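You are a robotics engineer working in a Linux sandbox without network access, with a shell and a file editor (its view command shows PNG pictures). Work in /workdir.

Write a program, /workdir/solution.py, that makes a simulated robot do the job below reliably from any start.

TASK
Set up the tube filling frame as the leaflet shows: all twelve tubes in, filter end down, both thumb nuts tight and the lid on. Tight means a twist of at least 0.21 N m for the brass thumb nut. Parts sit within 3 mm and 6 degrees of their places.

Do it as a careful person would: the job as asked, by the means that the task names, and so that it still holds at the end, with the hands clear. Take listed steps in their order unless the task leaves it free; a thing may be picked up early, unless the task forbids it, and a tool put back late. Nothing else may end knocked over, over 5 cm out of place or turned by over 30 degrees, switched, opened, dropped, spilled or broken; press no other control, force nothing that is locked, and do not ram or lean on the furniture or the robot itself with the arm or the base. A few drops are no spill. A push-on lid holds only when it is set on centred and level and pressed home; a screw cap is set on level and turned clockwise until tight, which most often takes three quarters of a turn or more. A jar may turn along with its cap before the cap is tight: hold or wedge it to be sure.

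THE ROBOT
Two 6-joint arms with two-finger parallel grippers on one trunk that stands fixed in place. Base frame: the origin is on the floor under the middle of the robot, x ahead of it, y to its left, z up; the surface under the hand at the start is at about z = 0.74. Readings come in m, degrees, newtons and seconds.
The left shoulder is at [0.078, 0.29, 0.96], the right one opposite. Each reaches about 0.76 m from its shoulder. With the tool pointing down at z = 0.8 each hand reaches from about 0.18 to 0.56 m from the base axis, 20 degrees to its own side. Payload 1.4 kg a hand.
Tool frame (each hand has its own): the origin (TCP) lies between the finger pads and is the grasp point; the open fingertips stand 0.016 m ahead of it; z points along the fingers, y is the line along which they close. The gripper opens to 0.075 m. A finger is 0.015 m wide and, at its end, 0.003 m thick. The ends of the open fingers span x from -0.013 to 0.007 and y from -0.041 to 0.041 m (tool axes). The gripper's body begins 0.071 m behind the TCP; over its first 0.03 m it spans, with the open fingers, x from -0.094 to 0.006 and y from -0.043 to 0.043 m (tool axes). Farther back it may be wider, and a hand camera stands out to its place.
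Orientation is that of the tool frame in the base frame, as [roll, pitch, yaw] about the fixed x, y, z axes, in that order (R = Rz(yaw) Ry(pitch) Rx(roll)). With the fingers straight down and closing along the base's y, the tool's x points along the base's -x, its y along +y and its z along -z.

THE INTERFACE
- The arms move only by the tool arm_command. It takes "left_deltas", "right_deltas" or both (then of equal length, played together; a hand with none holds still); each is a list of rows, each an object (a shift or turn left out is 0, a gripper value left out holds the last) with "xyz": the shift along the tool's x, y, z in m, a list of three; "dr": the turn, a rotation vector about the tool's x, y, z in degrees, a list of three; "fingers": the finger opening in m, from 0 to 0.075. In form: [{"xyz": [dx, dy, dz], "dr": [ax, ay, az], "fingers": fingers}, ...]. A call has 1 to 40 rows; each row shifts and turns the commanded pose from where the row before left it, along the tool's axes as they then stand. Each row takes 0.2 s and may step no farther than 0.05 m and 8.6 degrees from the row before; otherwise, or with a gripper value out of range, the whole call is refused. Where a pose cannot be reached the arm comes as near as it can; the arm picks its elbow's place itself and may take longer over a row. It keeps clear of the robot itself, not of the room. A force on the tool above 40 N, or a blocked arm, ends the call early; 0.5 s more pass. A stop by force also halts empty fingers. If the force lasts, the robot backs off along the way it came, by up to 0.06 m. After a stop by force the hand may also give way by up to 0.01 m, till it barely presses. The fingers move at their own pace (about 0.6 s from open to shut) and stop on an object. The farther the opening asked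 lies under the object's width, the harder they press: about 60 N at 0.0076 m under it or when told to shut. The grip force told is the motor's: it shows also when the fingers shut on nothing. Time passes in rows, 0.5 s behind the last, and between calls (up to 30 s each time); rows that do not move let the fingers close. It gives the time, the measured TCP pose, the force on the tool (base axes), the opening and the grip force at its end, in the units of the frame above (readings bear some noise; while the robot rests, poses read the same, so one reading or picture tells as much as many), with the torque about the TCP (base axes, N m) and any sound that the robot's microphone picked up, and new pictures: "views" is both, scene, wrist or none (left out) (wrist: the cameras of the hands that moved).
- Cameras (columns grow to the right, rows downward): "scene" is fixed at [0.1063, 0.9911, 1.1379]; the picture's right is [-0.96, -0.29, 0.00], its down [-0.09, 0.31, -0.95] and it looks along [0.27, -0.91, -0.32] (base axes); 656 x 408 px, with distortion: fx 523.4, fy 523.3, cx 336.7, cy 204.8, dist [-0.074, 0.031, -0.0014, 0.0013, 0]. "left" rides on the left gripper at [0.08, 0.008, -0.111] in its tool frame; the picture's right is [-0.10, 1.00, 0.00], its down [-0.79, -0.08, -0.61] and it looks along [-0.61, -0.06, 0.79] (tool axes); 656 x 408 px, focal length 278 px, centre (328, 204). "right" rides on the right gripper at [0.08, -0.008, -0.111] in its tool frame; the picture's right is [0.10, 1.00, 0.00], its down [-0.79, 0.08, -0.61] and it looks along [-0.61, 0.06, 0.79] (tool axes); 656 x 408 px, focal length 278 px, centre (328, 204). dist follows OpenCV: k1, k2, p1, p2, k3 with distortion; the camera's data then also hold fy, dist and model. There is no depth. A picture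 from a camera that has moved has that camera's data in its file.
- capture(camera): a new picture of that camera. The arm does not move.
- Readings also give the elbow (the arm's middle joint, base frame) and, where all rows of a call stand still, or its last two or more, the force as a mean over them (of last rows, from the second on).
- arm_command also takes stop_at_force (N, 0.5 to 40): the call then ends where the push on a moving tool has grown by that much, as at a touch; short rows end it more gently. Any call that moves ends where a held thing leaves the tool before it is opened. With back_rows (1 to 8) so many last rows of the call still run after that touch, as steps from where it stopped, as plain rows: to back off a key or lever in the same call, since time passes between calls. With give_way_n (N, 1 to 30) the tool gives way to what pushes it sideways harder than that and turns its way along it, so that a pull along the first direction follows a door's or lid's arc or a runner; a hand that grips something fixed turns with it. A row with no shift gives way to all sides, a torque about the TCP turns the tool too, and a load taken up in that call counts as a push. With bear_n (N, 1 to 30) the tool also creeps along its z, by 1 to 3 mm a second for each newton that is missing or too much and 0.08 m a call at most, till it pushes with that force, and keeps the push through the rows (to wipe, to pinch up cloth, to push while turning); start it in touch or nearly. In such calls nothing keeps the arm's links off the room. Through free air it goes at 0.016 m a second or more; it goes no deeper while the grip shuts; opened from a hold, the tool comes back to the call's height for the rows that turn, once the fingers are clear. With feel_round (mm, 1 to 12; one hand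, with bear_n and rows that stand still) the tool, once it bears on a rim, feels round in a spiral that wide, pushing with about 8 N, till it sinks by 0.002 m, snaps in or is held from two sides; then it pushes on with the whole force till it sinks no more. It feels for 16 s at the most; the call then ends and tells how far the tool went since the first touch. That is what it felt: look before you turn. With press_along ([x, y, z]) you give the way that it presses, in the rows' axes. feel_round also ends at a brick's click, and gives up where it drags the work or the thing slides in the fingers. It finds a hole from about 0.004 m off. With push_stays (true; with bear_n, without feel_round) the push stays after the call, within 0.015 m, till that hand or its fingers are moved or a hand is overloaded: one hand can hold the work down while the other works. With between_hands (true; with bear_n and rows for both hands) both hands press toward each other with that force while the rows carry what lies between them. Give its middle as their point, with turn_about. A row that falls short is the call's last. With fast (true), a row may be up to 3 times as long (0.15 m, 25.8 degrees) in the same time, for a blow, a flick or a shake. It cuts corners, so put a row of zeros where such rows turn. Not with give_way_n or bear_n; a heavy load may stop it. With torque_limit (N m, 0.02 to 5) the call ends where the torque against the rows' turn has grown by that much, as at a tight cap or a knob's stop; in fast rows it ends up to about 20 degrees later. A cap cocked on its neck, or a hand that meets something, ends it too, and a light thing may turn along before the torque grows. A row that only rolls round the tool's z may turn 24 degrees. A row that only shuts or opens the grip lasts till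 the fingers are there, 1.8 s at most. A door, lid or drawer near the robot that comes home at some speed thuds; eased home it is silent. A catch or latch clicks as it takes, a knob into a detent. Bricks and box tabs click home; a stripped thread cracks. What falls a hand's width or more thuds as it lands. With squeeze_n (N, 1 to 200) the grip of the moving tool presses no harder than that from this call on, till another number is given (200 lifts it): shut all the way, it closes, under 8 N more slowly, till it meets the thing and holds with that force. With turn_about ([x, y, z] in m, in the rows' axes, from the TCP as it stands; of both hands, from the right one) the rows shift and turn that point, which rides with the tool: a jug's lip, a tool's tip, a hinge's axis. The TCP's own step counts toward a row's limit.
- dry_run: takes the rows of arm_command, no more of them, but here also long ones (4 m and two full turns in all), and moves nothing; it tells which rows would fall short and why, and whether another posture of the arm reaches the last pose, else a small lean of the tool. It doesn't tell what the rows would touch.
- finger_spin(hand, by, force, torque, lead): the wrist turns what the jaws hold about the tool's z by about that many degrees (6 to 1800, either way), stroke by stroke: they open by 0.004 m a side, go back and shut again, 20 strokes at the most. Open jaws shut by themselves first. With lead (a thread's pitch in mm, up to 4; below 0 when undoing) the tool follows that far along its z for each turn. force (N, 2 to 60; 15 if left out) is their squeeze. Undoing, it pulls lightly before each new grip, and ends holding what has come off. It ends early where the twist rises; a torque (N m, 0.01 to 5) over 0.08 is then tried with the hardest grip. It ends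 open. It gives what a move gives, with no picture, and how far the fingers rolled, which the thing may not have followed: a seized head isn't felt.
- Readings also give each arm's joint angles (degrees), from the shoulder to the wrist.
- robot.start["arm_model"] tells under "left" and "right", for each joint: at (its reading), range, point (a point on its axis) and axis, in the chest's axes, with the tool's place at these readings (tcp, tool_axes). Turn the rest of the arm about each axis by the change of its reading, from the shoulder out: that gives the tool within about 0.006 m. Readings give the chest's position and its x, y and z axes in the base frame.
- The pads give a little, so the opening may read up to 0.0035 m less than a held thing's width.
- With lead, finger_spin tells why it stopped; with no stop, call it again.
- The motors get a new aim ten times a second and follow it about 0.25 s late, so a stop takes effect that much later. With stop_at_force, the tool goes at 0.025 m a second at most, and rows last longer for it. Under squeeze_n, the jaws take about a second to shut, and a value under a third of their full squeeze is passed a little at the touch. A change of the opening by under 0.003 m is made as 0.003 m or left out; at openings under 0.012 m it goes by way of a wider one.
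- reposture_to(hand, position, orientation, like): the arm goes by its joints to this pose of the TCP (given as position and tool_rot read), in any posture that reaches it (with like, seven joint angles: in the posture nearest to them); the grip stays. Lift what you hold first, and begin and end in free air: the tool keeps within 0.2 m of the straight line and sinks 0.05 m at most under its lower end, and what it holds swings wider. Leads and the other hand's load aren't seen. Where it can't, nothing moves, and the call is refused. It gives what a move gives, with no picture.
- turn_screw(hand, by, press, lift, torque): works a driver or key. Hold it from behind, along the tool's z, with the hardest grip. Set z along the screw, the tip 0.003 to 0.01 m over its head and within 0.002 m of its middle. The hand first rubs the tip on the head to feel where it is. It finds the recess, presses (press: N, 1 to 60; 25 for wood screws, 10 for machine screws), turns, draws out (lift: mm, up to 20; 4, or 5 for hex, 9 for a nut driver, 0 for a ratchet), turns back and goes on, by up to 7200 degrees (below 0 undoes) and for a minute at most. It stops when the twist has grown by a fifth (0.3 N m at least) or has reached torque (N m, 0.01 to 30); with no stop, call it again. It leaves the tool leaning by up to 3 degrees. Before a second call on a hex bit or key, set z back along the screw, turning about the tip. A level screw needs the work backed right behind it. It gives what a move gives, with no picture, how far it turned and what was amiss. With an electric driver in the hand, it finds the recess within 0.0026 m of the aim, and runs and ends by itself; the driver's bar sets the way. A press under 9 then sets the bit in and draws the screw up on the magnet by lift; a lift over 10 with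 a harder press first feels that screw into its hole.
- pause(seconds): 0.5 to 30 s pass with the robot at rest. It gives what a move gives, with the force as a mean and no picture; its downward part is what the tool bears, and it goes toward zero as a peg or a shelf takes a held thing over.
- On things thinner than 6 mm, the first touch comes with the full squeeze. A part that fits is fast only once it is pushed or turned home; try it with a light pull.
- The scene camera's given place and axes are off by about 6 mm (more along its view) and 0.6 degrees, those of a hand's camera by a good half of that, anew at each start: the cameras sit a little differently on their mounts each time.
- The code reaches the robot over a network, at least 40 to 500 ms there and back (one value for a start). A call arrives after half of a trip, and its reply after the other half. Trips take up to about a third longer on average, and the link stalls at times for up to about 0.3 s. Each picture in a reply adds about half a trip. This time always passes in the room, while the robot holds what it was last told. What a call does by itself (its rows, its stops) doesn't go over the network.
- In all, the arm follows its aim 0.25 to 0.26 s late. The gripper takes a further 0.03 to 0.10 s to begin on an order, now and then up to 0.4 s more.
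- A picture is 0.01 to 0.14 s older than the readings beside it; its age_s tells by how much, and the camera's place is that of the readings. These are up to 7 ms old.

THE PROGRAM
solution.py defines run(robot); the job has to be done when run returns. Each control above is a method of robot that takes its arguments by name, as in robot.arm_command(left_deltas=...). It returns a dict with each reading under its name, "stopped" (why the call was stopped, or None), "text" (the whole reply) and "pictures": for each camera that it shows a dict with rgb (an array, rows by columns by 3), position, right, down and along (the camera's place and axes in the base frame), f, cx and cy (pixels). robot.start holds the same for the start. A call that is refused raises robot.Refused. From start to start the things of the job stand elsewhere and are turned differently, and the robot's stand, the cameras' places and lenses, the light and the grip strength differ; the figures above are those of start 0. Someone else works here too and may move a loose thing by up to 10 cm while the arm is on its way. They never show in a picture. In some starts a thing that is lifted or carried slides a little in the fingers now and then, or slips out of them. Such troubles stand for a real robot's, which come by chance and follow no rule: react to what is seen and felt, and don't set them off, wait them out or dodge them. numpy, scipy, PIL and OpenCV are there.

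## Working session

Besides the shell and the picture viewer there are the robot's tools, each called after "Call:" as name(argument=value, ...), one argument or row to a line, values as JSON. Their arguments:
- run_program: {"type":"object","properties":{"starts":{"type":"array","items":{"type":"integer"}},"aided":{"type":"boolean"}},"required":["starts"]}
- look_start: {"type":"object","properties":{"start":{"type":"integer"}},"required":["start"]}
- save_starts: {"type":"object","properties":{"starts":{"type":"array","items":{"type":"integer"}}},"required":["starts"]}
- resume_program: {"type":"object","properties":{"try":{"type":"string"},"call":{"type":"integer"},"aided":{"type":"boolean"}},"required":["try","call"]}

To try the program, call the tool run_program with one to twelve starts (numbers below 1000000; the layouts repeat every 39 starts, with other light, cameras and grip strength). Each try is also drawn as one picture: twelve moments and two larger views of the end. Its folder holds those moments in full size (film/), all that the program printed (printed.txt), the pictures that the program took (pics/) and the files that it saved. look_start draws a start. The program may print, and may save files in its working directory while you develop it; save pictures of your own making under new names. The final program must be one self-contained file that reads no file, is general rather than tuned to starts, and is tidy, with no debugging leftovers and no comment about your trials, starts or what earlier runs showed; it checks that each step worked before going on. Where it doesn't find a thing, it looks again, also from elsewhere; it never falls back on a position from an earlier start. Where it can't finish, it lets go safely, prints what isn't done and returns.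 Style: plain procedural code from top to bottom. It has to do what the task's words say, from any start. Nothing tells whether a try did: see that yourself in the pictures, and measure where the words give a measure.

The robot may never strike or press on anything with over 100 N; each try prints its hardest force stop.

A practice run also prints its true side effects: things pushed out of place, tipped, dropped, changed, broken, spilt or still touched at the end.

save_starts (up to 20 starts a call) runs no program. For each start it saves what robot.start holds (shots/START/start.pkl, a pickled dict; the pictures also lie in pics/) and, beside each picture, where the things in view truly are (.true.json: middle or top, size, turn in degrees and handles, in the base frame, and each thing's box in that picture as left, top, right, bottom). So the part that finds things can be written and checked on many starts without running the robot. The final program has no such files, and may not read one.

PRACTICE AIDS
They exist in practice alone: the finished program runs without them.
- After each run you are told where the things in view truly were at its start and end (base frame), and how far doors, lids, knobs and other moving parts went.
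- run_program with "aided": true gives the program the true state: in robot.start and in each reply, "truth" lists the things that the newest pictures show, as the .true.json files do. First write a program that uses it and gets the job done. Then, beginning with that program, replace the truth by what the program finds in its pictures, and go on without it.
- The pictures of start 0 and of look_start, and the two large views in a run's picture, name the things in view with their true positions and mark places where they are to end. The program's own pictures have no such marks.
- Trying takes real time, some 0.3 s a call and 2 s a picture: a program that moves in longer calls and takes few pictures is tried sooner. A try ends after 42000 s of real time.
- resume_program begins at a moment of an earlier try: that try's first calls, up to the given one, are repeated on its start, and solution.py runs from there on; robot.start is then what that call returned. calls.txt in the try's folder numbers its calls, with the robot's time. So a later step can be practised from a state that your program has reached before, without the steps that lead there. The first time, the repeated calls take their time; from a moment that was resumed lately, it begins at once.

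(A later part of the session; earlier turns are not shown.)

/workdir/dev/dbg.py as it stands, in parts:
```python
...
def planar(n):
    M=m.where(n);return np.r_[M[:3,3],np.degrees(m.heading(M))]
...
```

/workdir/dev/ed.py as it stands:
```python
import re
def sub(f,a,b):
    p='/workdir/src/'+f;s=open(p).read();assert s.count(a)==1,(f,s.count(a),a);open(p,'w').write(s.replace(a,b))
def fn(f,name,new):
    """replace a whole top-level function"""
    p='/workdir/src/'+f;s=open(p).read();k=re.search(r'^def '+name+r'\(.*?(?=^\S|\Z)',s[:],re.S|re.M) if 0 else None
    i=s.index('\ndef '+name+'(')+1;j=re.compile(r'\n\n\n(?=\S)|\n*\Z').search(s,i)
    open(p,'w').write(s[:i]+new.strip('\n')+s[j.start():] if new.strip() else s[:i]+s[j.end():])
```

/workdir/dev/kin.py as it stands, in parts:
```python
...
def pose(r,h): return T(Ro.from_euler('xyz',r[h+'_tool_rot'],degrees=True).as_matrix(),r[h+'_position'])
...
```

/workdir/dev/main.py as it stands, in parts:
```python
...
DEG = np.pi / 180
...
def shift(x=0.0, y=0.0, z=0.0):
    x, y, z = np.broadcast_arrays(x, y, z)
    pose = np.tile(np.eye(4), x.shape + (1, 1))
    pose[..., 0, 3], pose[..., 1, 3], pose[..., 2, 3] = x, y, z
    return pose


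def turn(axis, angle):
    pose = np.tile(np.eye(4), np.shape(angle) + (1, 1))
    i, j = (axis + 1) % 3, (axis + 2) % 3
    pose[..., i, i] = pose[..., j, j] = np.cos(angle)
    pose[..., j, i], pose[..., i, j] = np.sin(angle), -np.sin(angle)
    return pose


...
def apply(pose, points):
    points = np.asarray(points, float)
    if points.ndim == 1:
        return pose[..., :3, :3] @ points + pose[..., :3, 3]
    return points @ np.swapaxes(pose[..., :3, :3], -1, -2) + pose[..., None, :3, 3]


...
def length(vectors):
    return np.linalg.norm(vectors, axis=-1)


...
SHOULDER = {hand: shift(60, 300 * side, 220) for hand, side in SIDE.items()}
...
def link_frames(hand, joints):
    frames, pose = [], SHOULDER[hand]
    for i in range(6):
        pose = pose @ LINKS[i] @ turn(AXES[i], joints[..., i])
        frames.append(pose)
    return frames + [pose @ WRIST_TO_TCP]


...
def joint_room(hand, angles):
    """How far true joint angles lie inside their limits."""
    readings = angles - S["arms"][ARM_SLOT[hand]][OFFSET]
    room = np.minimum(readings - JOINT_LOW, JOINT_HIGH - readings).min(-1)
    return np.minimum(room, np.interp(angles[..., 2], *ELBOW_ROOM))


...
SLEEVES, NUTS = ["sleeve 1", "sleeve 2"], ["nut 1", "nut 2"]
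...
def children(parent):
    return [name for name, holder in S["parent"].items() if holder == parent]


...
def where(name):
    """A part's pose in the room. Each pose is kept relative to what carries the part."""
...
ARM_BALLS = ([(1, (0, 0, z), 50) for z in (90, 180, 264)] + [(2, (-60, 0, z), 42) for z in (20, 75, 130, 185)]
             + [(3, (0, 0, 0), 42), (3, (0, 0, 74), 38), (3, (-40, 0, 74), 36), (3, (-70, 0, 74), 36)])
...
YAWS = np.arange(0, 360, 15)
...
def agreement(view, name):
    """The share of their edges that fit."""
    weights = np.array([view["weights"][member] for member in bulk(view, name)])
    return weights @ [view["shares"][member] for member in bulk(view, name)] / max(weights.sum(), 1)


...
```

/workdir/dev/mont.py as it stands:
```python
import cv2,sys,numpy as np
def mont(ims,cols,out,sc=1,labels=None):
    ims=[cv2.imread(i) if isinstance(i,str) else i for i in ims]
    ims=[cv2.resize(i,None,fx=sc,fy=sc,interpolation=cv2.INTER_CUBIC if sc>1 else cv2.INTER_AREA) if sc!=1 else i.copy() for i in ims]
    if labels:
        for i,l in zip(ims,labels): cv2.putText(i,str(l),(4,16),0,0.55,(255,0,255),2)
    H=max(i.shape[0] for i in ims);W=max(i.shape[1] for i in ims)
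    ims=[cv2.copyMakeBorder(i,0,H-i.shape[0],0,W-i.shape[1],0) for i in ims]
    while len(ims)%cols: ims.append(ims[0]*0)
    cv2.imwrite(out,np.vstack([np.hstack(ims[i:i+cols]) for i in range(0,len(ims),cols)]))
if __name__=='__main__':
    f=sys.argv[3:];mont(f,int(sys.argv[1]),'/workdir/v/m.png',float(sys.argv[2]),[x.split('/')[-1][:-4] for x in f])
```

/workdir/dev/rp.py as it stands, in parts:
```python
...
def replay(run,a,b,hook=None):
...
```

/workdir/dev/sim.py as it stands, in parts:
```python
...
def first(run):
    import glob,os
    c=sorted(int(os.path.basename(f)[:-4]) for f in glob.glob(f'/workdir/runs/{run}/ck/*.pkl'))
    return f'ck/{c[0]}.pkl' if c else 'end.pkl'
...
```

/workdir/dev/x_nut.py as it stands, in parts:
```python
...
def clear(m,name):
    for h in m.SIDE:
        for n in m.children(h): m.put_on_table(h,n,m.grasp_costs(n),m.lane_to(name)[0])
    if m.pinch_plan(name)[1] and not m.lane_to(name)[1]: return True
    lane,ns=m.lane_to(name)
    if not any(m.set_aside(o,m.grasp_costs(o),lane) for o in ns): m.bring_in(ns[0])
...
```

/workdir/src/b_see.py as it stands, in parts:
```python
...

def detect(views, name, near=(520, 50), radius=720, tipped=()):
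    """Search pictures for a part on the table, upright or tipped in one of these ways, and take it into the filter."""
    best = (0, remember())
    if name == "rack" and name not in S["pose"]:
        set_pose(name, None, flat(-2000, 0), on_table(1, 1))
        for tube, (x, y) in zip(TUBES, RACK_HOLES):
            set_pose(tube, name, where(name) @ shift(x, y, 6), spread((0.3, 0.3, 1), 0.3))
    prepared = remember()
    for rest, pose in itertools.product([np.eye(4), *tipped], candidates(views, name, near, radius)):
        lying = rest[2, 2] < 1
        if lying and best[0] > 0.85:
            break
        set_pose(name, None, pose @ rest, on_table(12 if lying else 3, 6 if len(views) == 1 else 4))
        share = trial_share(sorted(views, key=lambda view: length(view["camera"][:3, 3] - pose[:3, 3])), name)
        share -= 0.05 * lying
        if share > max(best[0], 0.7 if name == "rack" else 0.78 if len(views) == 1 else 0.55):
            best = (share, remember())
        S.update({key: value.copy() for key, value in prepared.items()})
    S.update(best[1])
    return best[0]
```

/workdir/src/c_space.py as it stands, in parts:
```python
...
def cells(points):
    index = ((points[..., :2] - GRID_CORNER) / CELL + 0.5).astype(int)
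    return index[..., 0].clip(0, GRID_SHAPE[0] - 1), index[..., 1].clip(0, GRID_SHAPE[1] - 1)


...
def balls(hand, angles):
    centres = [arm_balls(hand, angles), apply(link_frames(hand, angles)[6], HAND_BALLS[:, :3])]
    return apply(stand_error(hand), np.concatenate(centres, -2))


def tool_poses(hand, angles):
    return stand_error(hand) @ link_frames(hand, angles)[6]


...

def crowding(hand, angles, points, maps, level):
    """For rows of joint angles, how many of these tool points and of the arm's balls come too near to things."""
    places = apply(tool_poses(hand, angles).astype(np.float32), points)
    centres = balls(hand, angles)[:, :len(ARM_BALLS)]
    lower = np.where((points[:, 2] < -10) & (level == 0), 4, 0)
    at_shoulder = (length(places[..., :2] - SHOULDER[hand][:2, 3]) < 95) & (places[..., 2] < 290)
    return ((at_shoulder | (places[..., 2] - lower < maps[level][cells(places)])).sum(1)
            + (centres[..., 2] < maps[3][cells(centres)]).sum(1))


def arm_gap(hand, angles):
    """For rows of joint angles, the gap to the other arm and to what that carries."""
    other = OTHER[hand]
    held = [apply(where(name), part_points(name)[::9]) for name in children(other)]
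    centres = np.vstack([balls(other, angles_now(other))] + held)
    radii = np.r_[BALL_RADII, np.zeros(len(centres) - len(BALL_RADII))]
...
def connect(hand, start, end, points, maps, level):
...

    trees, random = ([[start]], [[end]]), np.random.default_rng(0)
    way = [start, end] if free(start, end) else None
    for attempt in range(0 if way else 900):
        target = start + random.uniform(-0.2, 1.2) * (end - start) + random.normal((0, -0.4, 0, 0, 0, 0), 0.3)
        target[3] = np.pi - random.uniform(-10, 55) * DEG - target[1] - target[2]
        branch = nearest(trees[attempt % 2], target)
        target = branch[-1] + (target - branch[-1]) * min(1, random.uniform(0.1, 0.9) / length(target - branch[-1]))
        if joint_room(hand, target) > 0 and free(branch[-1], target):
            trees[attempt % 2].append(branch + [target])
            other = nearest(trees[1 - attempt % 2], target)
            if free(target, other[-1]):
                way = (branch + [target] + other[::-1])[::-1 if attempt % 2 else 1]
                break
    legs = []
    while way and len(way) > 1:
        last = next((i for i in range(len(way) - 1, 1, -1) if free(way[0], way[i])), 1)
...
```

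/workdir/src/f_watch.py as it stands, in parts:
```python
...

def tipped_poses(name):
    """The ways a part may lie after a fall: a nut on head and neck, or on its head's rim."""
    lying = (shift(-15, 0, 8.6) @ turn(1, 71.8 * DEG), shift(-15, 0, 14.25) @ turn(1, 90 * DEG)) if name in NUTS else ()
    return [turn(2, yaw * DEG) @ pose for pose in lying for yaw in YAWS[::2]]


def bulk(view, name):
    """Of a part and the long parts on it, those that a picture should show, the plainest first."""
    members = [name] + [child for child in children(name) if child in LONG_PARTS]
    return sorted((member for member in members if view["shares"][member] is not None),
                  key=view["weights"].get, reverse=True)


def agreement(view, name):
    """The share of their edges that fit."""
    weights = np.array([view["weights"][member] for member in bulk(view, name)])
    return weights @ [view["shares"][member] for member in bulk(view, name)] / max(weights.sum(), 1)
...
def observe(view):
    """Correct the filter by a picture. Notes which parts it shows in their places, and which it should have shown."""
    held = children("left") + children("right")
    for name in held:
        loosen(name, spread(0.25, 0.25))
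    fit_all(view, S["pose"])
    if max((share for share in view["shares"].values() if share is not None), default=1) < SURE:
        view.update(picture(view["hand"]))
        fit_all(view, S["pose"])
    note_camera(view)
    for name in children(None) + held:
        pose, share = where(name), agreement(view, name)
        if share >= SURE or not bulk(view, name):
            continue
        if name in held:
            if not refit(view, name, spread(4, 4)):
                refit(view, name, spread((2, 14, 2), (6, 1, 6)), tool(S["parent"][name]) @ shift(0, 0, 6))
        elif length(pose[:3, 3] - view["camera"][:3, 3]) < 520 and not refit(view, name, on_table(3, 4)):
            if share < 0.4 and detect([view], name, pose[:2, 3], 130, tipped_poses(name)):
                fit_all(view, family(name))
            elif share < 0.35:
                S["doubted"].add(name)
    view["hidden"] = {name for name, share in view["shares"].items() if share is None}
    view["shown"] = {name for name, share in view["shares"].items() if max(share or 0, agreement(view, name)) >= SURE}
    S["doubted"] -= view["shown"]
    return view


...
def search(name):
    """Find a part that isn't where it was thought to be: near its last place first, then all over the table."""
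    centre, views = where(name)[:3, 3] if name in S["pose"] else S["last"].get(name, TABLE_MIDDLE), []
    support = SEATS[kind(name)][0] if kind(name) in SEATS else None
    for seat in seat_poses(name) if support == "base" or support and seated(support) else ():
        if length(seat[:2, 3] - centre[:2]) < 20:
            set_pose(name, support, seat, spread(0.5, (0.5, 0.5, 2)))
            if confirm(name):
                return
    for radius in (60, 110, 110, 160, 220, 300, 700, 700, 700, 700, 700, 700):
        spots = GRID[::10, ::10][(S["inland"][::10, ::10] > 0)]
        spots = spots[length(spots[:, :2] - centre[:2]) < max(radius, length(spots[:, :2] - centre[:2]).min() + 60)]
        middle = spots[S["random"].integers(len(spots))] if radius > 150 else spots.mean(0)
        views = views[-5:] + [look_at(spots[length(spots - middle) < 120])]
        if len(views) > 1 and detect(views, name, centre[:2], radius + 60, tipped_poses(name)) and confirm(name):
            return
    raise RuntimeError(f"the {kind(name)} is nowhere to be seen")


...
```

```bash
cd /workdir/dev; export PYTHONPATH=.:$PYTHONPATH; cat > /tmp/e1.py <<'EOF'
from ed import *
fn('c_space.py','crowding','''
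def crowding(hand, angles, points, maps, level):
    """For rows of joint angles, how many of these tool points and of the arm's balls come too near to things.

    The wrist also has to stay ahead of the shoulder's axis, where the arm would change its posture.
    """
    places = apply(tool_poses(hand, angles).astype(np.float32), points)
    centres = balls(hand, angles)[:, :len(ARM_BALLS)]
    lower = np.where((points[:, 2] < -10) & (level == 0), 4, 0)
    at_shoulder = (length(places[..., :2] - SHOULDER[hand][:2, 3]) < 95) & (places[..., 2] < 290)
    wrists = (link_frames(hand, angles)[4] - SHOULDER[hand])[:, :2, 3]
    folded = wrists[:, 0] * np.cos(angles[:, 0]) + wrists[:, 1] * np.sin(angles[:, 0]) < 70
    return ((at_shoulder | (places[..., 2] - lower < maps[level][cells(places)])).sum(1)
            + (centres[..., 2] < maps[3][cells(centres)]).sum(1) + folded)
''')
sub('c_space.py','if joint_room(hand, target) > 0 and free','if joint_room(hand, target) > 5 * DEG and free')
fn('f_watch.py','tipped_poses','''
def tipped_poses(name):
    """The ways a part may lie after a fall: a nut on head and neck, or on its head's rim."""
    lying = (shift(-15, 0, 8.6) @ turn(1, 71.8 * DEG), shift(-15, 0, 14.25) @ turn(1, 90 * DEG)) if name in NUTS else ()
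    return [turn(2, yaw * DEG) @ pose for pose in lying for yaw in YAWS[::2]]
''')
EOF
python3 /tmp/e1.py; cat harness.py; cat wrapper.py; cat sm.py
```

```text
"""dev wrapper: logs calls, snapshots the state at each picture, traces functions"""
import resource,pickle,shutil,time,sys,importlib.util,traceback,numpy as np,cv2,os,glob
np.set_printoptions(precision=1,suppress=True,linewidth=200)
TRUE={'filling frame base':'base','red rubber pad':'pad','white tube block':'block','black sleeve':'sleeve','cork-tipped tube':'tube','funnel tray':'tray','yellow lid':'lid','brass thumb nut':'nut','wooden tube rack':'rack'}
class Proxy:
    def __init__(s,robot,m): s.r=robot;s.m=m;s.n=0;s.start=robot.start;s.Refused=robot.Refused;s.f=open('log.pkl','wb');s.t=0
    def __getattr__(s,k):
        def call(**a):
            r=getattr(s.r,k)(**a);s.n+=1;s.t=r.get('time_s',s.t)
            pickle.dump(dict(n=s.n,call=k,args=a,reply={x:y for x,y in r.items() if x not in('pictures','arm_model')},aim=dict(s.m.S['aim']),slack=dict(s.m.S['slack'])),s.f);s.f.flush()
            odd=[l for l in r.get('text','').split('\n') if l and not l.startswith(('left_','right_','chest','time_s','taken','truth','stops so far')) and 'joints allow' not in l and 'picture' not in l and 'camera' not in l]
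            if odd: s.m.trace('  !',' | '.join(odd).replace('(the readings are from after the stop); the commanded pose is now the measured one','')[:200])
            return r
        return call
def state(m): 
    S=m.S;return {k:(S[k].astype(np.float32) if k=='cov' else S[k]) for k in S if k not in('robot','fits','ground','inland','chances','reply','views')}
def brief(a):
    if isinstance(a,np.ndarray):
        if a.shape==(4,4): return f'<{a[0,3]:.0f},{a[1,3]:.0f},{a[2,3]:.0f}>'
        return np.array2string(a,precision=1) if a.size<5 else f'#{len(a)}'
    if isinstance(a,dict): return '{}' if 'shown' not in a else ''
    if isinstance(a,(list,tuple)): return '('+','.join(brief(x) for x in a[:4])+')'
    if callable(a): return getattr(a,'__name__','f')
    if isinstance(a,(float,np.floating)): return f'{a:.1f}'
    return str(a)
TRACED='persist draw_in pick put_in_frame put_on_table tow haul thread let_go locate confirm search tighten stroke watch_over recover grip forget detect tow_or_clear'.split()
def load(robot,src='/workdir/dev/main.py'):
    shutil.copy(src,'main_used.py');sp=importlib.util.spec_from_file_location('main','main_used.py');m=importlib.util.module_from_spec(sp);sp.loader.exec_module(m)
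    P=Proxy(robot,m);tf=open('trace.txt','w');os.makedirs('snap',exist_ok=True);os.makedirs('ck',exist_ok=True);m.count=0;depth=[0]
    def trace(*a): print(f'c{P.n} p{m.count} t{P.t:.0f}',' '*depth[0],*a,file=tf,flush=True)
    m.trace=trace;mv=m.make_view
    def make_view(hand,pic):
        m.count+=1;cv2.imwrite(f'snap/{m.count:03d}.png',pic['rgb'][...,::-1])
        pickle.dump(dict(S=state(m),hand=hand,call=P.n,pic={k:v for k,v in pic.items() if k!='rgb'},truth=m.S['reply'].get('truth')),open(f'snap/{m.count:03d}.pkl','wb'))
        return mv(hand,pic)
    m.make_view=make_view;mt=m.map_table
    def map_table(v):
        mt(v);np.savez_compressed('table.npz',**{k:m.S[k].astype(np.float16) for k in('ground','inland')})
    m.map_table=map_table
    def wrap(name):
        f=getattr(m,name)
        def g(*a,**k):
            if name=='detect' and not m.S.get('surveyed'): return f(*a,**k)
            trace(name,*[brief(x) for x in a]);depth[0]+=1
            if name=='persist': m.S['surveyed']=1;pickle.dump(dict(S=state(m),done=list(m.done)),open(f'ck/{P.n}.pkl','wb'))
            try: r=f(*a,**k)
            except RuntimeError as e:
                if not getattr(e,'told',0): trace('RAISE',str(e)[:70]);e.told=1
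                raise
            finally: depth[0]-=1
            if name in('grip','haul','stroke'): h=a[0];R=m.S['reply'];trace(' =',r and (round(r[0],1),' '.join(f'{x:.2f}' for x in r[1])),f"open {m.S['opening'][h]:.1f} {'grip' if name=='grip' else 'G'} {R[h+'_finger_force']} F",R[h+'_contact_force'],'T',R[h+'_torque'])
            if name=='detect': trace(' =',round(r,2))
            return r
        g.__name__=name;setattr(m,name,g)
    for n in TRACED:
        if hasattr(m,n): wrap(n)
    ob=m.observe
    def observe(v):
        r=ob(v);sh=lambda s:' '.join(sorted(n.replace(' ','').replace('tube','t').replace('sleeve','s') for n in s))
        bad=set(m.S['pose'])-v['shown']-v['hidden'];held=''
        for h in m.SIDE:
            for n in m.children(h):
                held+=f" held {n} {'ok' if n in v['shown'] else 'hid' if n in v['hidden'] else 'BAD'} {brief(m.where(n)[:3,3])}"
        trace(' see',v['hand'][0],len(v['shown']),'bad:',sh(bad),held);return r
    m.observe=observe
    se=m.seat_errors
    def seat_errors(name,seat):
        r=se(name,seat);h=m.carrier(name);k=m.kind(name);d=m.where(name)[:3,3]-(m.where(m.SEATS[k][0])@seat)[:3,3]-(0,0,m.SEATS[k][3])
        rad=m.unit((m.where(name)-m.SHOULDER[h])[:3,3]*(1,1,0));B=np.array([rad,np.cross((0,0,1),rad),(0,0,1)])
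        trace(' err',k,B@d,f'side {r[0]:.1f} top {r[1]-m.SEATS[k][3]:.1f}','F',(B@m.S['reply'][h+'_contact_force']));return r
    m.seat_errors=seat_errors
    m.done=[]
    if os.environ.get('SKIPLOST','0')=='1':
        srch=m.search
        def search(name):
            if m.kind(name)!='tube': return srch(name)
            trace('LOST',name);m.set_pose(name,'block',m.where('block')@m.shift(0,-300,-900),m.spread(.1,.1))
        m.search=search
    return m,P
def save(m,name='end.pkl'): pickle.dump(state(m),open(name,'wb'))
def restore(m,P,run,call):
    d=pickle.load(open(f'/workdir/runs/{run}/ck/{call}.pkl','rb'));m.S.clear();m.S.update(d['S']);m.S.setdefault('lead',{});m.S.setdefault('failures',[]);m.S.setdefault('posture',(None,np.zeros(6)));m.S.update(robot=P,fits={},cov=m.S['cov'].astype(float))
    shutil.copy(f'/workdir/runs/{run}/table.npz','table.npz');m.S.update({k:v.astype(np.float32) for k,v in np.load('table.npz').items()})
    m.note_readings(P.start);m.done[:]=d['done'];P.n=call
def do_audit(m,name):
    m.wrap=lambda a:(a+np.pi)%(2*np.pi)-np.pi;m.joints_for=lambda h,p:m.readings_at(h,m.true_joints(h,p))
    _,hand,tools=m.stroke_plan(name);g=tools[len(tools)//2];U=lambda:m.upright(name)
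    m.make_room(hand,U()@tools);m.approach(hand,name,m.inverse(m.where(name))@U()@g,39);m.come_down(hand,U()@g);m.settle(hand,U()@g,within=1.2)
    m.grip(hand,name,True);t0=m.tool(hand);c=U();out=[]
    for a in (1,2,3,4,5,6,7,8,10,12):
        m.drive(hand,np.array([m.S['joints'][hand] if a==1 else q,q:=m.joints_for(hand,c@m.turn(2,-a*m.DEG)@m.inverse(c)@t0)]),rest=2) if a==1 else m.command(hand,np.tile(m.S['aim'][hand]-q+(q:=m.joints_for(hand,c@m.turn(2,-a*m.DEG)@m.inverse(c)@t0)),(3,1)))
        out.append(f"{np.degrees(m.wrap(m.heading(t0)-m.heading(m.tool(hand)))):.1f}:{m.S['reply'][hand+'_torque'][2]:.2f}")
    m.trace('AUDIT',f'tilt {np.degrees(np.arccos(-g[2,2])):.0f}',' '.join(out))
    m.set_fingers(hand,39,3);m.travel(hand,m.above(hand,m.tool(hand),39))
def job(robot,upto=None,resume=None,before=None,tubes=12,tight=True,audit=False):
    m,P=load(robot)
    if resume: restore(m,P,*resume)
    else: m.begin(P)
    if upto: m.STEPS=m.STEPS[:m.STEPS.index(upto)+1]
    m.STEPS=[x for x in m.STEPS if x not in m.TUBES[tubes:] and (tight or not x.startswith('tight'))]
    m.print=lambda *a:m.trace('PRINT',' '.join(map(str,a))[:50])
    try:
        if before: before(m,P)
        if audit and 'lid' in m.STEPS:
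            m.STEPS.remove('lid');m.assemble(m.done);m.STEPS.append('lid')
            try: do_audit(m,'nut 1')
            except RuntimeError as e: m.trace('AUDITFAIL',e);m.recover()
        m.assemble(m.done)
        for h in m.SIDE: m.withdraw(h)
    except RuntimeError as e: print('FAILED',e)
    except Exception: print(traceback.format_exc()[-900:])
    save(m);print('done to',m.done[-1:],P.n,'calls',round(P.t),'s',round(time.process_time()),'cpu',sum('Trying' in l for l in open('trace.txt')),'retries',resource.getrusage(0).ru_maxrss>>10,'MB')
    return m,P
import sys;sys.path.insert(0,'/workdir/dev')
import harness
def run(robot): harness.job(robot)
"""summary of a trace: per persist step calls, attempts, oddities"""
import sys,re
for run in sys.argv[1:]:
    out=[];cur=None
    for l in open(f'/workdir/runs/{run}/trace.txt'):
        w=l.split();t=' '.join(w[3:])
        if w[3]=='persist': out.append(f'\n{w[0]} {w[1]} '+t[8:].replace('advance ','')+':')
        elif not out: continue
        elif w[3]=='err' and prev in('see',) and 'after' in state: out.append('['+' '.join(t.split('side')[1].replace('top ','').split('F')[0].split())+' Fz'+t.split()[-1].strip(']')+']');state=''
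        elif w[3]=='err' and state=='': state='after' if float(t.split('top')[1].split()[0])>0 else ''
        elif w[3]=='thread': state=''
        elif w[3]=='=' and 'grip' in t and last=='grip': out.append('g'+t.split('grip')[1].split()[0])
        elif w[3]=='RAISE': out.append(f'!{w[0]}{w[1]}({t[6:50]})')
        elif w[3] in('tow','put_on_table','search','locate','LOST'): out.append(w[3]+':'+''.join(w[4:7])[:12].split('{')[0].split('[')[0])
        elif w[3]=='stroke': out.append('s')
        prev=w[3]
        if w[3] not in('=','!','see'): last=w[3]
    print(run,' '.join(out))
```

```bash
cd /workdir/dev; export PYTHONPATH=.:$PYTHONPATH; python3 sm.py 047_start318 | cut -c1-260 | head -70; cat t19.py; cat dbg.py
```

```text
047_start318 
c17 p16 station_base: g15.6 put_on_table:rightlid tow:base-112 g55.0 locate:base tow:base-112 g55.1 
c65 p25 pad: tow:pad112 tow:pad112 g54.6 [0.6 -11.3 Fz-0.1] 
c133 p41 block: g55.3 [1.0 -12.4 Fz-2.6] 
c163 p52 tube 1: g22.0 locate:rack [0.4 -5.3 Fz1.6] 
c191 p63 tube 3: g45.8 locate:rack [0.4 -9.1 Fz1.6] locate:rack search:rack 
c222 p77 tube 5: !c231p78(the fingers met 0 mm instead of the tube) locate:tube5 search:tube5 !c248p92(the tube is nowhere to be seen) search:tube5 g48.9 [3.7 0.2 Fz] [0.9 -7.1 Fz1.2] 
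c307 p111 tube 7: g47.5 [0.7 -9.3 Fz2.2] 
c338 p121 tube 2: g46.4 [0.7 -7.9 Fz2.2] 
c369 p131 tube 9: g46.0 [0.2 -7.6 Fz1.3] locate:tube9 
c396 p142 tube 4: g49.1 [0.8 -12.5 Fz0.4] 
c420 p151 tube 6: g45.9 [3.0 0.2 Fz13.4] [0.7 -7.5 Fz2.4] locate:tube6 
c476 p169 tube 11: g48.7 [0.4 -6.8 Fz1.4] 
c504 p180 tube 8: g48.4 [0.2 -9.9 Fz0.7] locate:tube8 
c544 p192 tube 10: g48.9 [0.6 -9.1 Fz0.5] 
c564 p201 tube 12: g49.3 [0.7 -11.9 Fz1.2] 
c588 p211 sleeve 1: g16.8 [0.4 -8.5 Fz2.8] 
c610 p220 sleeve 2: g16.7 [0.3 -8.5 Fz2.4] 
c627 p228 tray: tow:tray112 g55.3 [1.6 -10.0 Fz-1.5] 
c680 p240 nut 1: g16.7 [0.4 -8.0 Fz1.1] 
c712 p251 nut 2: g16.5 [3.1 -0.5 Fz12.5] [0.2 -9.3 Fz1.3] 
c751 p266 tighten nut 1: s g16.4 s g16.6 s g16.0 s g16.1 s g16.5 s g16.1 s g16.2 s g16.3 s g16.7 s g15.9 s g16.5 s g16.4 s g54.9 
c822 p281 tighten nut 2: s g16.5 s g16.5 s g16.2 s g16.6 s g16.2 s g16.3 s g16.4 s g16.5 s g16.3 s g16.6 s g16.8 s g16.4 s g54.9 
c885 p296 lid: g16.2 !c892p297(stopped in row 8 (right hand): the held thin) search:lid g16.1 [1.2 -7.1 Fz0.9]
import sys
from dbg import *
run=sys.argv[1];ims=[];sc=float(sys.argv[2])
for a in sys.argv[3:]:
    n,*box=map(int,a.split(','));v=snap(run,n);m.picture=lambda h:{};m.observe(v);im=overlay(v,sc,label=str(n))
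    if box: im=im[int(box[1]*sc):int(box[3]*sc),int(box[0]*sc):int(box[2]*sc)]
    ims.append(im)
mont(ims,2 if len(ims)>1 else 1,'/workdir/v/m.png')
import cv2,numpy as np,pickle,time
import main as m
from mont import mont
np.set_printoptions(precision=2,suppress=True,linewidth=170)
def overlay(view,sc=1,names=None,label=''):
    im=view['rgb'].astype(np.uint8)[...,::-1].copy()
    e=cv2.Canny(view['mask'].astype(np.uint8)*255,1,2)>0;im[e]=(255,255,0)
    if sc!=1: im=cv2.resize(im,None,fx=sc,fy=sc,interpolation=cv2.INTER_CUBIC)
    C=m.true_camera(view)[0];B=m.occluders(C)
    for n in names or m.S['pose']:
        L=m.outline(view,n,m.inverse(C)@m.where(n),B)
        if not len(L['pixels']): continue
        o,f=m.find_edges(view,L,2)
        for u,g in zip(L['pixels'],f&(abs(o)<1)): cv2.circle(im,tuple(np.int32(((u+.5)*sc-.5)*8)),6,(0,255,0) if g else (255,0,255),-1,cv2.LINE_AA,3)
    if label: cv2.putText(im,label,(4,im.shape[0]-8),0,.5,(0,255,255),1)
    return im
def planar(n):
    M=m.where(n);return np.r_[M[:3,3],np.degrees(m.heading(M))]
def loadstate(run,name='end.pkl'):
    d=pickle.load(open(f'/workdir/runs/{run}/{name}','rb'));st=d.get('S',d)
    m.S.clear();m.S.update(st);m.S['cov']=m.S['cov'].astype(float);m.S['fits']={};m.S['inland']=None;m.S.setdefault('failures',[])
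    try: m.S.update({k:v.astype(np.float32) for k,v in np.load(f'/workdir/runs/{run}/table.npz').items()})
    except Exception: pass
    return d
def snap(run,n):
    d=loadstate(run,f'snap/{n:03d}.pkl');return m.make_view(d['hand'],dict(d['pic'],rgb=cv2.imread(f'/workdir/runs/{run}/snap/{n:03d}.png')[...,::-1]))
COL=dict(base=(200,90,40),pad=(40,40,220),block=(255,255,255),rack=(90,160,210),tube=(0,0,0),sleeve=(20,20,20),tray=(170,170,170),nut=(0,150,200),lid=(0,230,255))
def topview(label='',marks=()):
    g=m.S['ground'];im=np.dstack([np.clip(150-g*.4,0,255)]*3).astype(np.uint8);im[m.S['inland']>0]=(120,170,140)
    P=lambda p:((np.array(p)[...,:2]-m.GRID_CORNER)[...,::-1]/m.CELL).round().astype(np.int32)
    for n in sorted(m.S['pose'],key=lambda n:m.where(n)[2,3]):
        for pts in m.PART_POINTS[m.kind(n)]:
            h=cv2.convexHull(P(m.apply(m.where(n),pts)));cv2.fillConvexPoly(im,h,COL[m.kind(n)]);cv2.polylines(im,[h],True,(60,60,60),1)
    for h in m.SIDE:
        for r in (490,534,690): cv2.circle(im,P(m.SHOULDER[h][:3,3]),int(r/2),(255,255,0) if r<600 else (255,0,255),1)
    for n,pose,c in marks:
        cv2.polylines(im,[cv2.convexHull(P(m.apply(pose,m.PART_POINTS[m.kind(n)][0])))],True,c,1)
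    im=np.ascontiguousarray(im[::-1,::-1][20:420,50:750]);cv2.putText(im,str(label),(4,16),0,.55,(0,255,255),1);return im
```

```bash
cd /workdir/dev; export PYTHONPATH=.:$PYTHONPATH; cat > /tmp/e2.py <<'EOF'
from ed import *
fn('f_watch.py','tipped_poses','''
def odd_rests(name):
    """How else a part may rest than upright on the table: a tube in the rack, a fallen nut on head and neck or rim."""
    lying = (shift(-15, 0, 8.6) @ turn(1, 71.8 * DEG), shift(-15, 0, 14.25) @ turn(1, 90 * DEG)) if name in NUTS else ()
    return [shift(0, 0, 6)] if name in TUBES else [turn(2, yaw * DEG) @ pose for pose in lying for yaw in YAWS[::2]]
''')
fn('f_watch.py','bulk','''
def bulk(view, name):
    """Of a part and the long parts on it, those that a picture should show, the plainest first.

    The rack is faint against the table, so its tubes stand for it.
    """
    members = children(name) if name == "rack" else [name] + [child for child in children(name) if child in LONG_PARTS]
    return sorted((member for member in members if view["shares"][member] is not None),
                  key=view["weights"].get, reverse=True)
''')
sub('f_watch.py','if share < 0.4 and detect([view], name, pose[:2, 3], 130, tipped_poses(name)):','if share < 0.4 and name != "rack" and detect([view], name, pose[:2, 3], 130, odd_rests(name)):')
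sub('f_watch.py','radius + 60, tipped_poses(name))','radius + 60, odd_rests(name))')
sub('b_see.py','radius=720, tipped=()):','radius=720, rests=()):')
sub('b_see.py','upright or tipped in one of these ways, and take it into the filter.','upright or in one of these rests, and take it into the filter.')
sub('b_see.py','[np.eye(4), *tipped]','[np.eye(4), *rests]')
EOF
python3 /tmp/e2.py; python3 -c "import build"; cat rp.py; sed -n 1,400p /workdir/runs/047_start318/trace.txt | grep -n -i "rack\|detect" | cut -c1-150 | head -40
```

```text
"""replay the filter over logged pictures: rp.py RUN first last [v]"""
import sys,os
from dbg import *
from t53 import calls
def replay(run,a,b,hook=None):
    C={c['n']:c for c in calls(run)};d=loadstate(run,f'snap/{a:03d}.pkl');call=d['call'];m.picture=lambda h:{};old=d['S'];rows=[]
    for n in range(a,b+1):
        f=f'/workdir/runs/{run}/snap/{n:03d}'
        if not os.path.exists(f+'.pkl'): break
        d=pickle.load(open(f+'.pkl','rb'));L=d['S']
        for k in range(call+1,d['call']+1):
            if 'left_position' in C[k]['reply']: m.note_readings(C[k]['reply'])
        call=d['call']
        for p in list(m.S['pose']):
            if p not in L['pose']: del m.S['pose'][p],m.S['parent'][p]
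        for p in L['pose']:
            sl=m.PART_SLOT[p];grown=np.trace(L['cov'][sl,sl][3:,3:])-np.trace(old['cov'][sl,sl][3:,3:])
            if L['parent'][p]!=m.S['parent'].get(p) or grown>25 and L['parent'][p] is None:
                m.S['parent'][p],m.S['pose'][p]=L['parent'][p],L['pose'][p].copy();m.S['cov'][sl]=0;m.S['cov'][:,sl]=0;m.S['cov'][sl,sl]=L['cov'][sl,sl]
            elif L['parent'][p] in m.SIDE and grown>2: m.loosen(p,m.spread(1.4,1.4),m.tool(L['parent'][p]))
            elif m.kind(p)=='nut' and L['parent'][p]=='base': m.S['pose'][p][2,3]=L['pose'][p][2,3];m.loosen(p,m.spread(0,(0,0,.4)))
        old=L;v=m.make_view(d['hand'],dict(d['pic'],rgb=cv2.imread(f+'.png')[...,::-1]));b0=m.where('base');m.observe(v)
        bad=set(m.S['pose'])-v['shown']-v['hidden'];rows.append((n,d['hand'][0],bad,m.length((m.where('base')-b0)[:3,3])))
        if hook: hook(n,v,d)
    return rows
if __name__=='__main__':
    R=replay('037_start'+sys.argv[1] if len(sys.argv[1])<5 else sys.argv[1],int(sys.argv[2]),int(sys.argv[3]))
    print(sys.argv[1],'block bad',[f'{n}{h}' for n,h,b,j in R if 'block' in b],'jumps',[(n,round(float(j),1)) for n,h,b,j in R if j>.5],'bad/view',round(np.mean([len(r[2]) for r in R]),2))
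19:c45 p22 t164     detect ({}) base [ 477.  -146.3] 130 ()
47:c99 p30 t295     see l 12 bad: rack t11 
50:c105 p31 t308     see l 16 bad: nut2 rack  held pad ok [520.3 489.2  89.2]
72:c134 p42 t365    detect ({}) rack [360.8 221.2] 130 ()
74:c134 p42 t365     see l 15 bad: rack 
77:c139 p43 t378    detect ({}) rack [361.  221.4] 130 ()
79:c139 p43 t378     see l 13 bad: rack t11  held block ok [525.4 271.7  94.9]
93:c160 p51 t412       see r 11 bad: rack t1 t11 t12  held block ok [395.3 -90.3 137.8]
100:c165 p53 t429     see l 16 bad: rack t11 t12 
103:c172 p54 t445    detect ({}) rack [364.9 189.7] 130 ()
105:c172 p54 t445     see l 13 bad: rack t11 t12 t3 t5  held tube 1 ok [340.6 268.5 133.4]
106:c172 p54 t445   locate rack
107:c172 p54 t445    confirm rack
108:c173 p55 t450     detect ({}) rack [364.8 189.8] 130 ()
110:c173 p55 t450      see r 6 bad: rack t10 t11 t12 t5 t6 t8 t9  held tube 1 ok [340.9 268.4 134. ]
132:c202 p65 t522    detect ({}) rack [364.9 189.7] 130 ()
134:c202 p65 t522     see r 3 bad: rack  held tube 3 ok [334.3 225.1 137.4]
135:c202 p65 t522   locate rack
136:c202 p65 t522    confirm rack
139:c204 p67 t534    detect ({}) rack [364.1 190.7] 130 ()
141:c204 p67 t534     see r 12 bad: rack t11 t12 t4 t7  held tube 3 ok [ 408.3 -159.1  148.6]
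143:c210 p68 t543     detect ({}) rack [364.1 190.6] 130 ()
145:c210 p68 t543      see r 8 bad: rack t11 t12  held tube 3 ok [ 412.7 -160.2   57.1]
149:c212 p70 t550     detect ({}) rack [364.1 190.6] 130 ()
151:c212 p70 t550      see r 8 bad: rack t11 t12  held tube 3 ok [ 411.2 -160.1   44.5]
157:c216 p72 t558     detect ({}) rack [364.2 190.6] 130 ()
159:c216 p72 t558      see r 10 bad: rack t11 t12 
160:c216 p72 t558   locate rack
161:c216 p72 t558    confirm rack
162:c217 p73 t565      see l 15 bad: rack t11 t12 
163:c218 p74 t570      see l 9 bad: rack t11 t12 
164:c218 p74 t570    search rack
166:c220 p76 t580      see l 4 bad: rack t2 
167:c220 p76 t580     detect (,) rack [364.2 191.2] 170 ()
169:c220 p76 t580     confirm rack
170:c222 p77 t589      detect ({}) rack [364.5 191.1] 130 ()
188:c238 p82 t636     detect (,) tube 5 [342.1 237.2] 170 ()
191:c239 p83 t639     detect (,,) tube 5 [342.1 237.2] 170 ()
194:c240 p84 t642     detect (,,,) tube 5 [342.1 237.2] 220 ()
197:c241 p85 t648     detect (,,,) tube 5 [342.1 237.2] 280 ()
```

```bash
cd /workdir/dev; export PYTHONPATH=.:$PYTHONPATH; cat > t83.py <<'EOF'
import sys
from rp import *
run=sys.argv[1]
def hook(n,v,d):
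    if 'rack' in m.S['pose']: print(n,d['hand'][0],'rack',planar('rack'),'own',v['shares']['rack'] and round(v['shares']['rack'],2),'tubes',round(m.agreement(v,'rack'),2),len(m.bulk(v,'rack')),'doubt',m.S['doubted'],'bad',sorted(set(m.S['pose'])-v['shown']-v['hidden']))
replay(run,int(sys.argv[2]),int(sys.argv[3]),hook)
EOF
python3 t83.py 047_start318 17 76 2>&1 | cut -c1-200
```

```text
17 r rack [360.56 220.77  -0.12 -83.4 ] own 1.0 tubes 0.0 0 doubt set() bad []
18 r rack [360.57 220.78  -0.11 -83.4 ] own 1.0 tubes 0.0 0 doubt set() bad []
19 r rack [360.57 220.78  -0.11 -83.4 ] own None tubes 0.0 0 doubt set() bad []
20 r rack [360.5  221.17  -0.11 -83.36] own None tubes 0.0 0 doubt set() bad []
21 r rack [360.53 221.12  -0.11 -83.37] own 0.97 tubes 0.69 5 doubt set() bad ['tube 6']
22 r rack [360.52 221.11  -0.13 -83.38] own 1.0 tubes 0.77 6 doubt set() bad ['base']
23 r rack [360.55 221.09  -0.18 -83.38] own None tubes 0.0 0 doubt set() bad []
24 l rack [360.55 220.98  -0.17 -83.39] own None tubes 0.0 0 doubt set() bad []
25 l rack [360.56 220.98  -0.16 -83.39] own None tubes 0.0 0 doubt set() bad []
26 l rack [360.57 220.99  -0.16 -83.39] own None tubes 0.0 0 doubt set() bad []
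27 l rack [360.57 221.    -0.17 -83.39] own None tubes 0.0 0 doubt set() bad []
28 l rack [360.61 221.03  -0.17 -83.4 ] own None tubes 0.0 0 doubt set() bad []
29 l rack [360.63 221.05  -0.18 -83.4 ] own None tubes 0.0 0 doubt set() bad []
30 l rack [360.76 221.1   -0.19 -83.4 ] own 0.56 tubes 0.81 10 doubt set() bad ['tube 11']
31 l rack [360.79 221.06  -0.2  -83.41] own 0.58 tubes 0.85 12 doubt set() bad ['nut 2']
32 l rack [360.82 221.03  -0.2  -83.41] own None tubes 0.0 0 doubt set() bad []
33 r rack [360.73 221.14  -0.21 -83.41] own 0.94 tubes 0.85 11 doubt set() bad ['tube 3']
34 l rack [360.75 221.11  -0.21 -83.41] own None tubes 0.0 0 doubt set() bad []
35 r rack [360.71 221.17  -0.2  -83.41] own 0.95 tubes 0.79 11 doubt set() bad []
36 l rack [360.71 221.16  -0.2  -83.41] own None tubes 0.0 0 doubt set() bad []
37 l rack [360.72 221.15  -0.2  -83.41] own None tubes 0.0 0 doubt set() bad []
38 l rack [360.71 221.14  -0.2  -83.41] own None tubes 0.0 0 doubt set() bad []
39 l rack [360.77 221.18  -0.21 -83.41] own None tubes 0.0 0 doubt set() bad []
40 r rack [360.72 221.26  -0.2  -83.41] own 0.92 tubes 0.83 11 doubt set() bad []
41 l rack [360.75 221.19  -0.2  -83.41] own None tubes 0.0 0 doubt set() bad []
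42 l rack [360.78 221.17  -0.18 -83.41] own 0.33 tubes 0.78 11 doubt set() bad ['base', 'pad']
43 l rack [360.79 221.17  -0.18 -83.42] own 0.41 tubes 0.78 12 doubt set() bad []
44 l rack [360.79 221.17  -0.18 -83.42] own None tubes 0.0 0 doubt set() bad []
45 r rack [360.8  221.18  -0.18 -83.41] own 0.94 tubes 0.85 11 doubt set() bad ['block', 'tube 3']
46 l rack [360.8  221.17  -0.18 -83.41] own None tubes 0.0 0 doubt set() bad []
47 r rack [360.8  221.18  -0.17 -83.41] own 0.97 tubes 0.79 10 doubt set() bad ['tube 3']
48 l rack [360.79 221.19  -0.17 -83.41] own None tubes 0.0 0 doubt set() bad []
49 l rack [360.79 221.18  -0.17 -83.41] own None tubes 0.0 0 doubt set() bad []
50 l rack [360.8  221.19  -0.17 -83.41] own None tubes 0.0 0 doubt set() bad []
51 r rack [360.8  221.19  -0.17 -83.41] own 0.94 tubes 0.79 11 doubt set() bad ['tube 3', 'tube 8']
52 l rack [360.81 221.16  -0.17 -83.41] own None tubes 0.0 0 doubt set() bad []
53 l rack [360.85 221.14  -0.18 -83.41] own 0.88 tubes 0.83 12 doubt set() bad []
54 l rack [360.88 221.15  -0.19 -83.41] own 0.64 tubes 0.68 11 doubt set() bad ['tube 3', 'tube 5', 'tube 7', 'tube 9']
55 r rack [362.8  220.93  -0.28 -84.2 ] own 0.96 tubes 0.7 9 doubt set() bad ['tube 4', 'tube 8']
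56 r rack [362.87 221.06  -0.32 -84.26] own 0.91 tubes 0.79 11 doubt set() bad ['tube 3']
57 l rack [362.9  221.04  -0.32 -84.26] own None tubes 0.0 0 doubt set() bad []
58 l rack [362.9  221.03  -0.32 -84.27] own None tubes 0.0 0 doubt set() bad []
59 r rack [362.91 221.04  -0.32 -84.27] own None tubes 0.0 0 doubt set() bad []
60 l rack [362.9  221.05  -0.32 -84.27] own None tubes 0.0 0 doubt set() bad []
61 l rack [362.9  221.04  -0.32 -84.27] own None tubes 0.0 0 doubt set() bad []
62 r rack [362.91 221.05  -0.32 -84.27] own None tubes 0.0 0 doubt set() bad []
63 l rack [362.9  221.05  -0.32 -84.27] own None tubes 0.0 0 doubt set() bad []
64 r rack [362.91 220.91  -0.26 -84.27] own 0.61 tubes 0.78 8 doubt set() bad ['tube 3']
65 r rack [362.91 220.94  -0.27 -84.27] own 0.83 tubes 0.78 4 doubt set() bad ['tube 5']
66 l rack [362.78 220.92  -0.3  -84.25] own 0.75 tubes 0.67 10 doubt set() bad ['nut 2', 'tube 5']
67 r rack [362.77 220.92  -0.3  -84.24] own 0.45 tubes 0.41 7 doubt set() bad ['rack', 'tube 10', 'tube 11', 'tube 12', 'tube 4', 'tube 6', 'tube 8', 'tube 9']
68 r rack [361.29 222.8   -0.31 -84.21] own 0.83 tubes 0.78 2 doubt set() bad ['tube 8']
69 l rack [361.29 222.76  -0.32 -84.21] own None tubes 0.0 0 doubt set() bad []
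70 r rack [361.45 222.83  -0.35 -84.35] own 0.8 tubes 0.94 1 doubt set() bad []
71 l rack [361.45 222.79  -0.35 -84.35] own None tubes 0.0 0 doubt set() bad []
72 r rack [361.29 223.23  -0.37 -84.14] own 1.0 tubes 0.93 5 doubt set() bad []
73 l rack [361.18 222.82  -0.34 -84.18] own 0.96 tubes 0.79 10 doubt set() bad ['tube 5']
74 l rack [361.25 222.79  -0.33 -84.23] own 0.89 tubes 0.76 10 doubt set() bad ['tube 5']
75 l rack [361.19 222.74  -0.33 -84.22] own 0.96 tubes 0.81 8 doubt set() bad ['tube 5']
76 l rack [361.19 222.73  -0.35 -84.23] own 0.8 tubes 0.59 4 doubt set() bad ['tube 4', 'tube 5']
```

```bash
cd /workdir/dev; export PYTHONPATH=.:$PYTHONPATH; cat > t84.py <<'EOF'
import sys
from rp import *
var=sys.argv[1]
if var=='both':
    def bulk(view,name):
        members=[name]+[c for c in m.children(name) if c in m.LONG_PARTS or name=='rack']
        return sorted((x for x in members if view['shares'][x] is not None),key=view['weights'].get,reverse=True)
    m.bulk=bulk
rf=m.refit;log=[]
def refit(view,name,*a):
    if name!='rack': return rf(view,name,*a)
    p=planar('rack');o=view['shares']['rack'];ag=m.agreement(view,name);r=rf(view,name,*a);d=planar('rack')-p
    log.append(f"{cur[0]+1}{view['hand'][0]}:own{o if o is None else round(o,2)},ag{ag:.2f},n{len(m.bulk(view,name))}"+(f'->{np.hypot(*d[:2]):.1f}mm' if r else 'X'));return r
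m.refit=refit;cur=[0]
def hook(n,v,d):
    cur[0]=n
    if 'rack' in m.S['doubted']: log.append('DOUBT');m.S['doubted'].discard('rack')
for run in sys.argv[2:]:
    log.clear();replay(run,17,170,hook);print(var,run,' '.join(log),flush=True)
EOF
(python3 t84.py tubes 047_start313 047_start315 047_start317 047_start320 047_start321 047_start322 > /tmp/a.txt 2>&1 &) ; python3 t84.py both 047_start313 047_start315 047_start317 047_start320 047_start321 047_start322 > /tmp/b.txt 2>&1; sleep 5; cat /tmp/a.txt /tmp/b.txt | cut -c1-700
```

```text
tubes 047_start313 89l:own0.34,ag0.47,n8->2.4mm 115l:own0.23,ag0.50,n5->2.0mm 146l:own0.24,ag0.34,n1->1.5mm
tubes 047_start315 69l:own0.07,ag0.43,n4->1.3mm
tubes 047_start317 71l:own0.24,ag0.24,n1->2.5mm 161l:own0.23,ag0.57,n1->3.3mm
tubes 047_start320 58l:own0.88,ag0.52,n6->1.0mm 126l:own0.52,ag0.52,n3->1.2mm 144l:own0.37,ag0.56,n1->1.1mm
tubes 047_start321 65l:own0.47,ag0.49,n9->2.8mm 85l:own0.49,ag0.47,n7->2.8mm 124l:own0.28,ag0.47,n4->1.2mm 150l:own0.23,ag0.55,n2->2.9mm
tubes 047_start322 171r:own0.58,ag0.46,n4->11.0mm 44l:own0.38,ag0.44,n3->0.8mm 81l:own0.41,ag0.59,n10->2.0mm 123r:own0.23,ag0.60,n5->1.1mm 162r:own0.13,ag0.59,n3->2.2mm
both 047_start313 73l:own0.33,ag0.56,n10->1.4mm 93l:own0.0,ag0.00,n1->1.0mm 108l:own0.0,ag0.00,n1->1.0mm 145l:own0.21,ag0.38,n2->2.0mm 166l:own0.41,ag0.41,n1->2.1mm
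both 047_start315 69l:own0.07,ag0.32,n5->1.3mm 124l:own0.21,ag0.52,n5->1.4mm
both 047_start317 71l:own0.24,ag0.24,n2->2.4mm 94l:own0.36,ag0.36,n1->1.4mm 127l:own0.31,ag0.31,n1->1.6mm
both 047_start320 58l:own0.88,ag0.55,n7->1.0mm 126l:own0.52,ag0.52,n4->1.2mm 144l:own0.37,ag0.46,n2->1.1mm
both 047_start321 65l:own0.47,ag0.48,n10->2.9mm 85l:own0.4,ag0.47,n8->2.8mm 124l:own0.36,ag0.45,n5->1.2mm 150l:own0.23,ag0.47,n3->2.9mm 151l:own0.35,ag0.47,n2->0.8mm 159l:own0.24,ag0.24,n1->1.2mm
both 047_start322 171r:own0.58,ag0.51,n4X 18r:own0.57,ag0.55,n7->6.3mm 22r:own0.81,ag0.30,n6->5.2mm 81l:own0.34,ag0.58,n11->2.3mm 121r:own0.31,ag0.55,n6->1.0mm 161r:own0.24,ag0.42,n4->2.1mm
```

```bash
cd /workdir/dev; export PYTHONPATH=.:$PYTHONPATH; grep -n -B14 -A8 "RAISE" ../runs/047_start325/trace.txt | cut -c1-210; echo; grep -n -B12 -A8 "RAISE" ../runs/047_start326/trace.txt | cut -c1-210
```

```text
396-c461 p190 t1006    watch_over left tray <0,0,125>
397-c462 p191 t1012      see r 18 bad:   held tray ok [419.7 236.6 183.3]
398-c463 p191 t1014    thread left tray <0,0,125>
399-c467 p192 t1018      see l 2 bad:   held tray ok [416.1 235.4 154. ]
400-c467 p192 t1018     watch_over left tray <0,0,125>
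401-c468 p193 t1018       see r 18 bad:   held tray ok [416.5 235.4 155.1]
402-c468 p193 t1018      err tray [0.9 0.5 3.5] side 1.1 top 3.8 F [-3.1 -1.4 -3.2]
403-c469 p194 t1022      see l 2 bad: s1 tray  held tray BAD [415.2 235.  138.1]
404-c470 p195 t1025      see r 17 bad:   held tray ok [416.  234.6 139.4]
405-c470 p195 t1025     watch_over left tray <0,0,125>
406-c471 p196 t1025       see r 16 bad: rack  held tray ok [416.9 234.4 139.2]
407-c471 p196 t1025      err tray [ -0.2  -0.3 -12.3] side 0.6 top -11.8 F [-0.4 -0.1 -2.1]
408-c471 p196 t1025     err tray [ -0.2  -0.3 -12.3] side 0.6 top -11.8 F [-0.4 -0.1 -2.1]
409-c472 p196 t1028      ! stopped in row 6 (left hand): the force on the tool changed by as much as was asked; the commanded pose now lies on the row's line, as far along as the tool got
410:c472 p196 t1028    RAISE stopped in row 6 (left hand): the force on the tool changed by as much
411-c472 p196 t1028   PRINT Trying again: stopped in row 6 (left hand): the fo
412-c472 p196 t1028   recover
413-c474 p196 t1032   put_in_frame left tray
414-c475 p197 t1034     see l 3 bad:   held tray ok [417.8 235.7 178.5]
415-c475 p197 t1034    watch_over left tray <0,0,125>
416-c476 p198 t1036      see r 18 bad: rack  held tray ok [418.7 234.9 178.4]
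417-c477 p198 t1039    thread left tray <0,0,125>
418-c483 p199 t1045      see l 3 bad:   held tray ok [418.8 234.4 156.5]

15-c32 p21 t116     grip right base
16-c33 p21 t118      = None open 7.7 grip 53.3 F [-1.6, -1.9, 2.2] T [0.05, 0.03, 0.08]
17-c33 p21 t118     haul right [-139.1  -37.3] True
18-c43 p21 t135      = None open 7.7 G 52.2 F [-3.9, -5.0, 2.6] T [0.14, -0.14, 0.05]
19-c45 p22 t139      see r 20 bad:  
20-c45 p22 t139   tow_or_clear base ((112,[-1.   0.3],#7)) ()
21-c45 p22 t139    tow base 112 [-1.   0.3] #7
22-c46 p23 t145      see l 5 bad:  
23-c50 p23 t151     grip left base
24-c51 p23 t153      = None open 7.7 grip 53.4 F [-5.8, 2.3, 2.2] T [-0.01, -0.12, 0.06]
25-c51 p23 t153     haul left [-69.5  18.6] True
26-c62 p23 t172        ! stopped in row 4 (left hand): the arm was blocked; the commanded pose is now the measured one
27:c62 p23 t172      RAISE stopped in row 4 (left hand): the arm was blocked; the commanded pose 
28-c63 p23 t174   PRINT Trying again: stopped in row 4 (left hand): the ar
29-c63 p23 t174   recover
30-c65 p23 t177  persist advance pad
31-c65 p23 t177   tow_or_clear pad ((-112,[-1.  0.],#21)) (block)
32-c65 p23 t177    pick left block (<2,-1,25>,<2,-1,25>)
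33-c67 p24 t190      see l 12 bad:  
34-c76 p24 t202     grip left block
35-c77 p24 t204      = None open 56.6 grip 52.6 F [-0.6, -0.9, 0.2] T [0.13, 0.09, 0.08]
```

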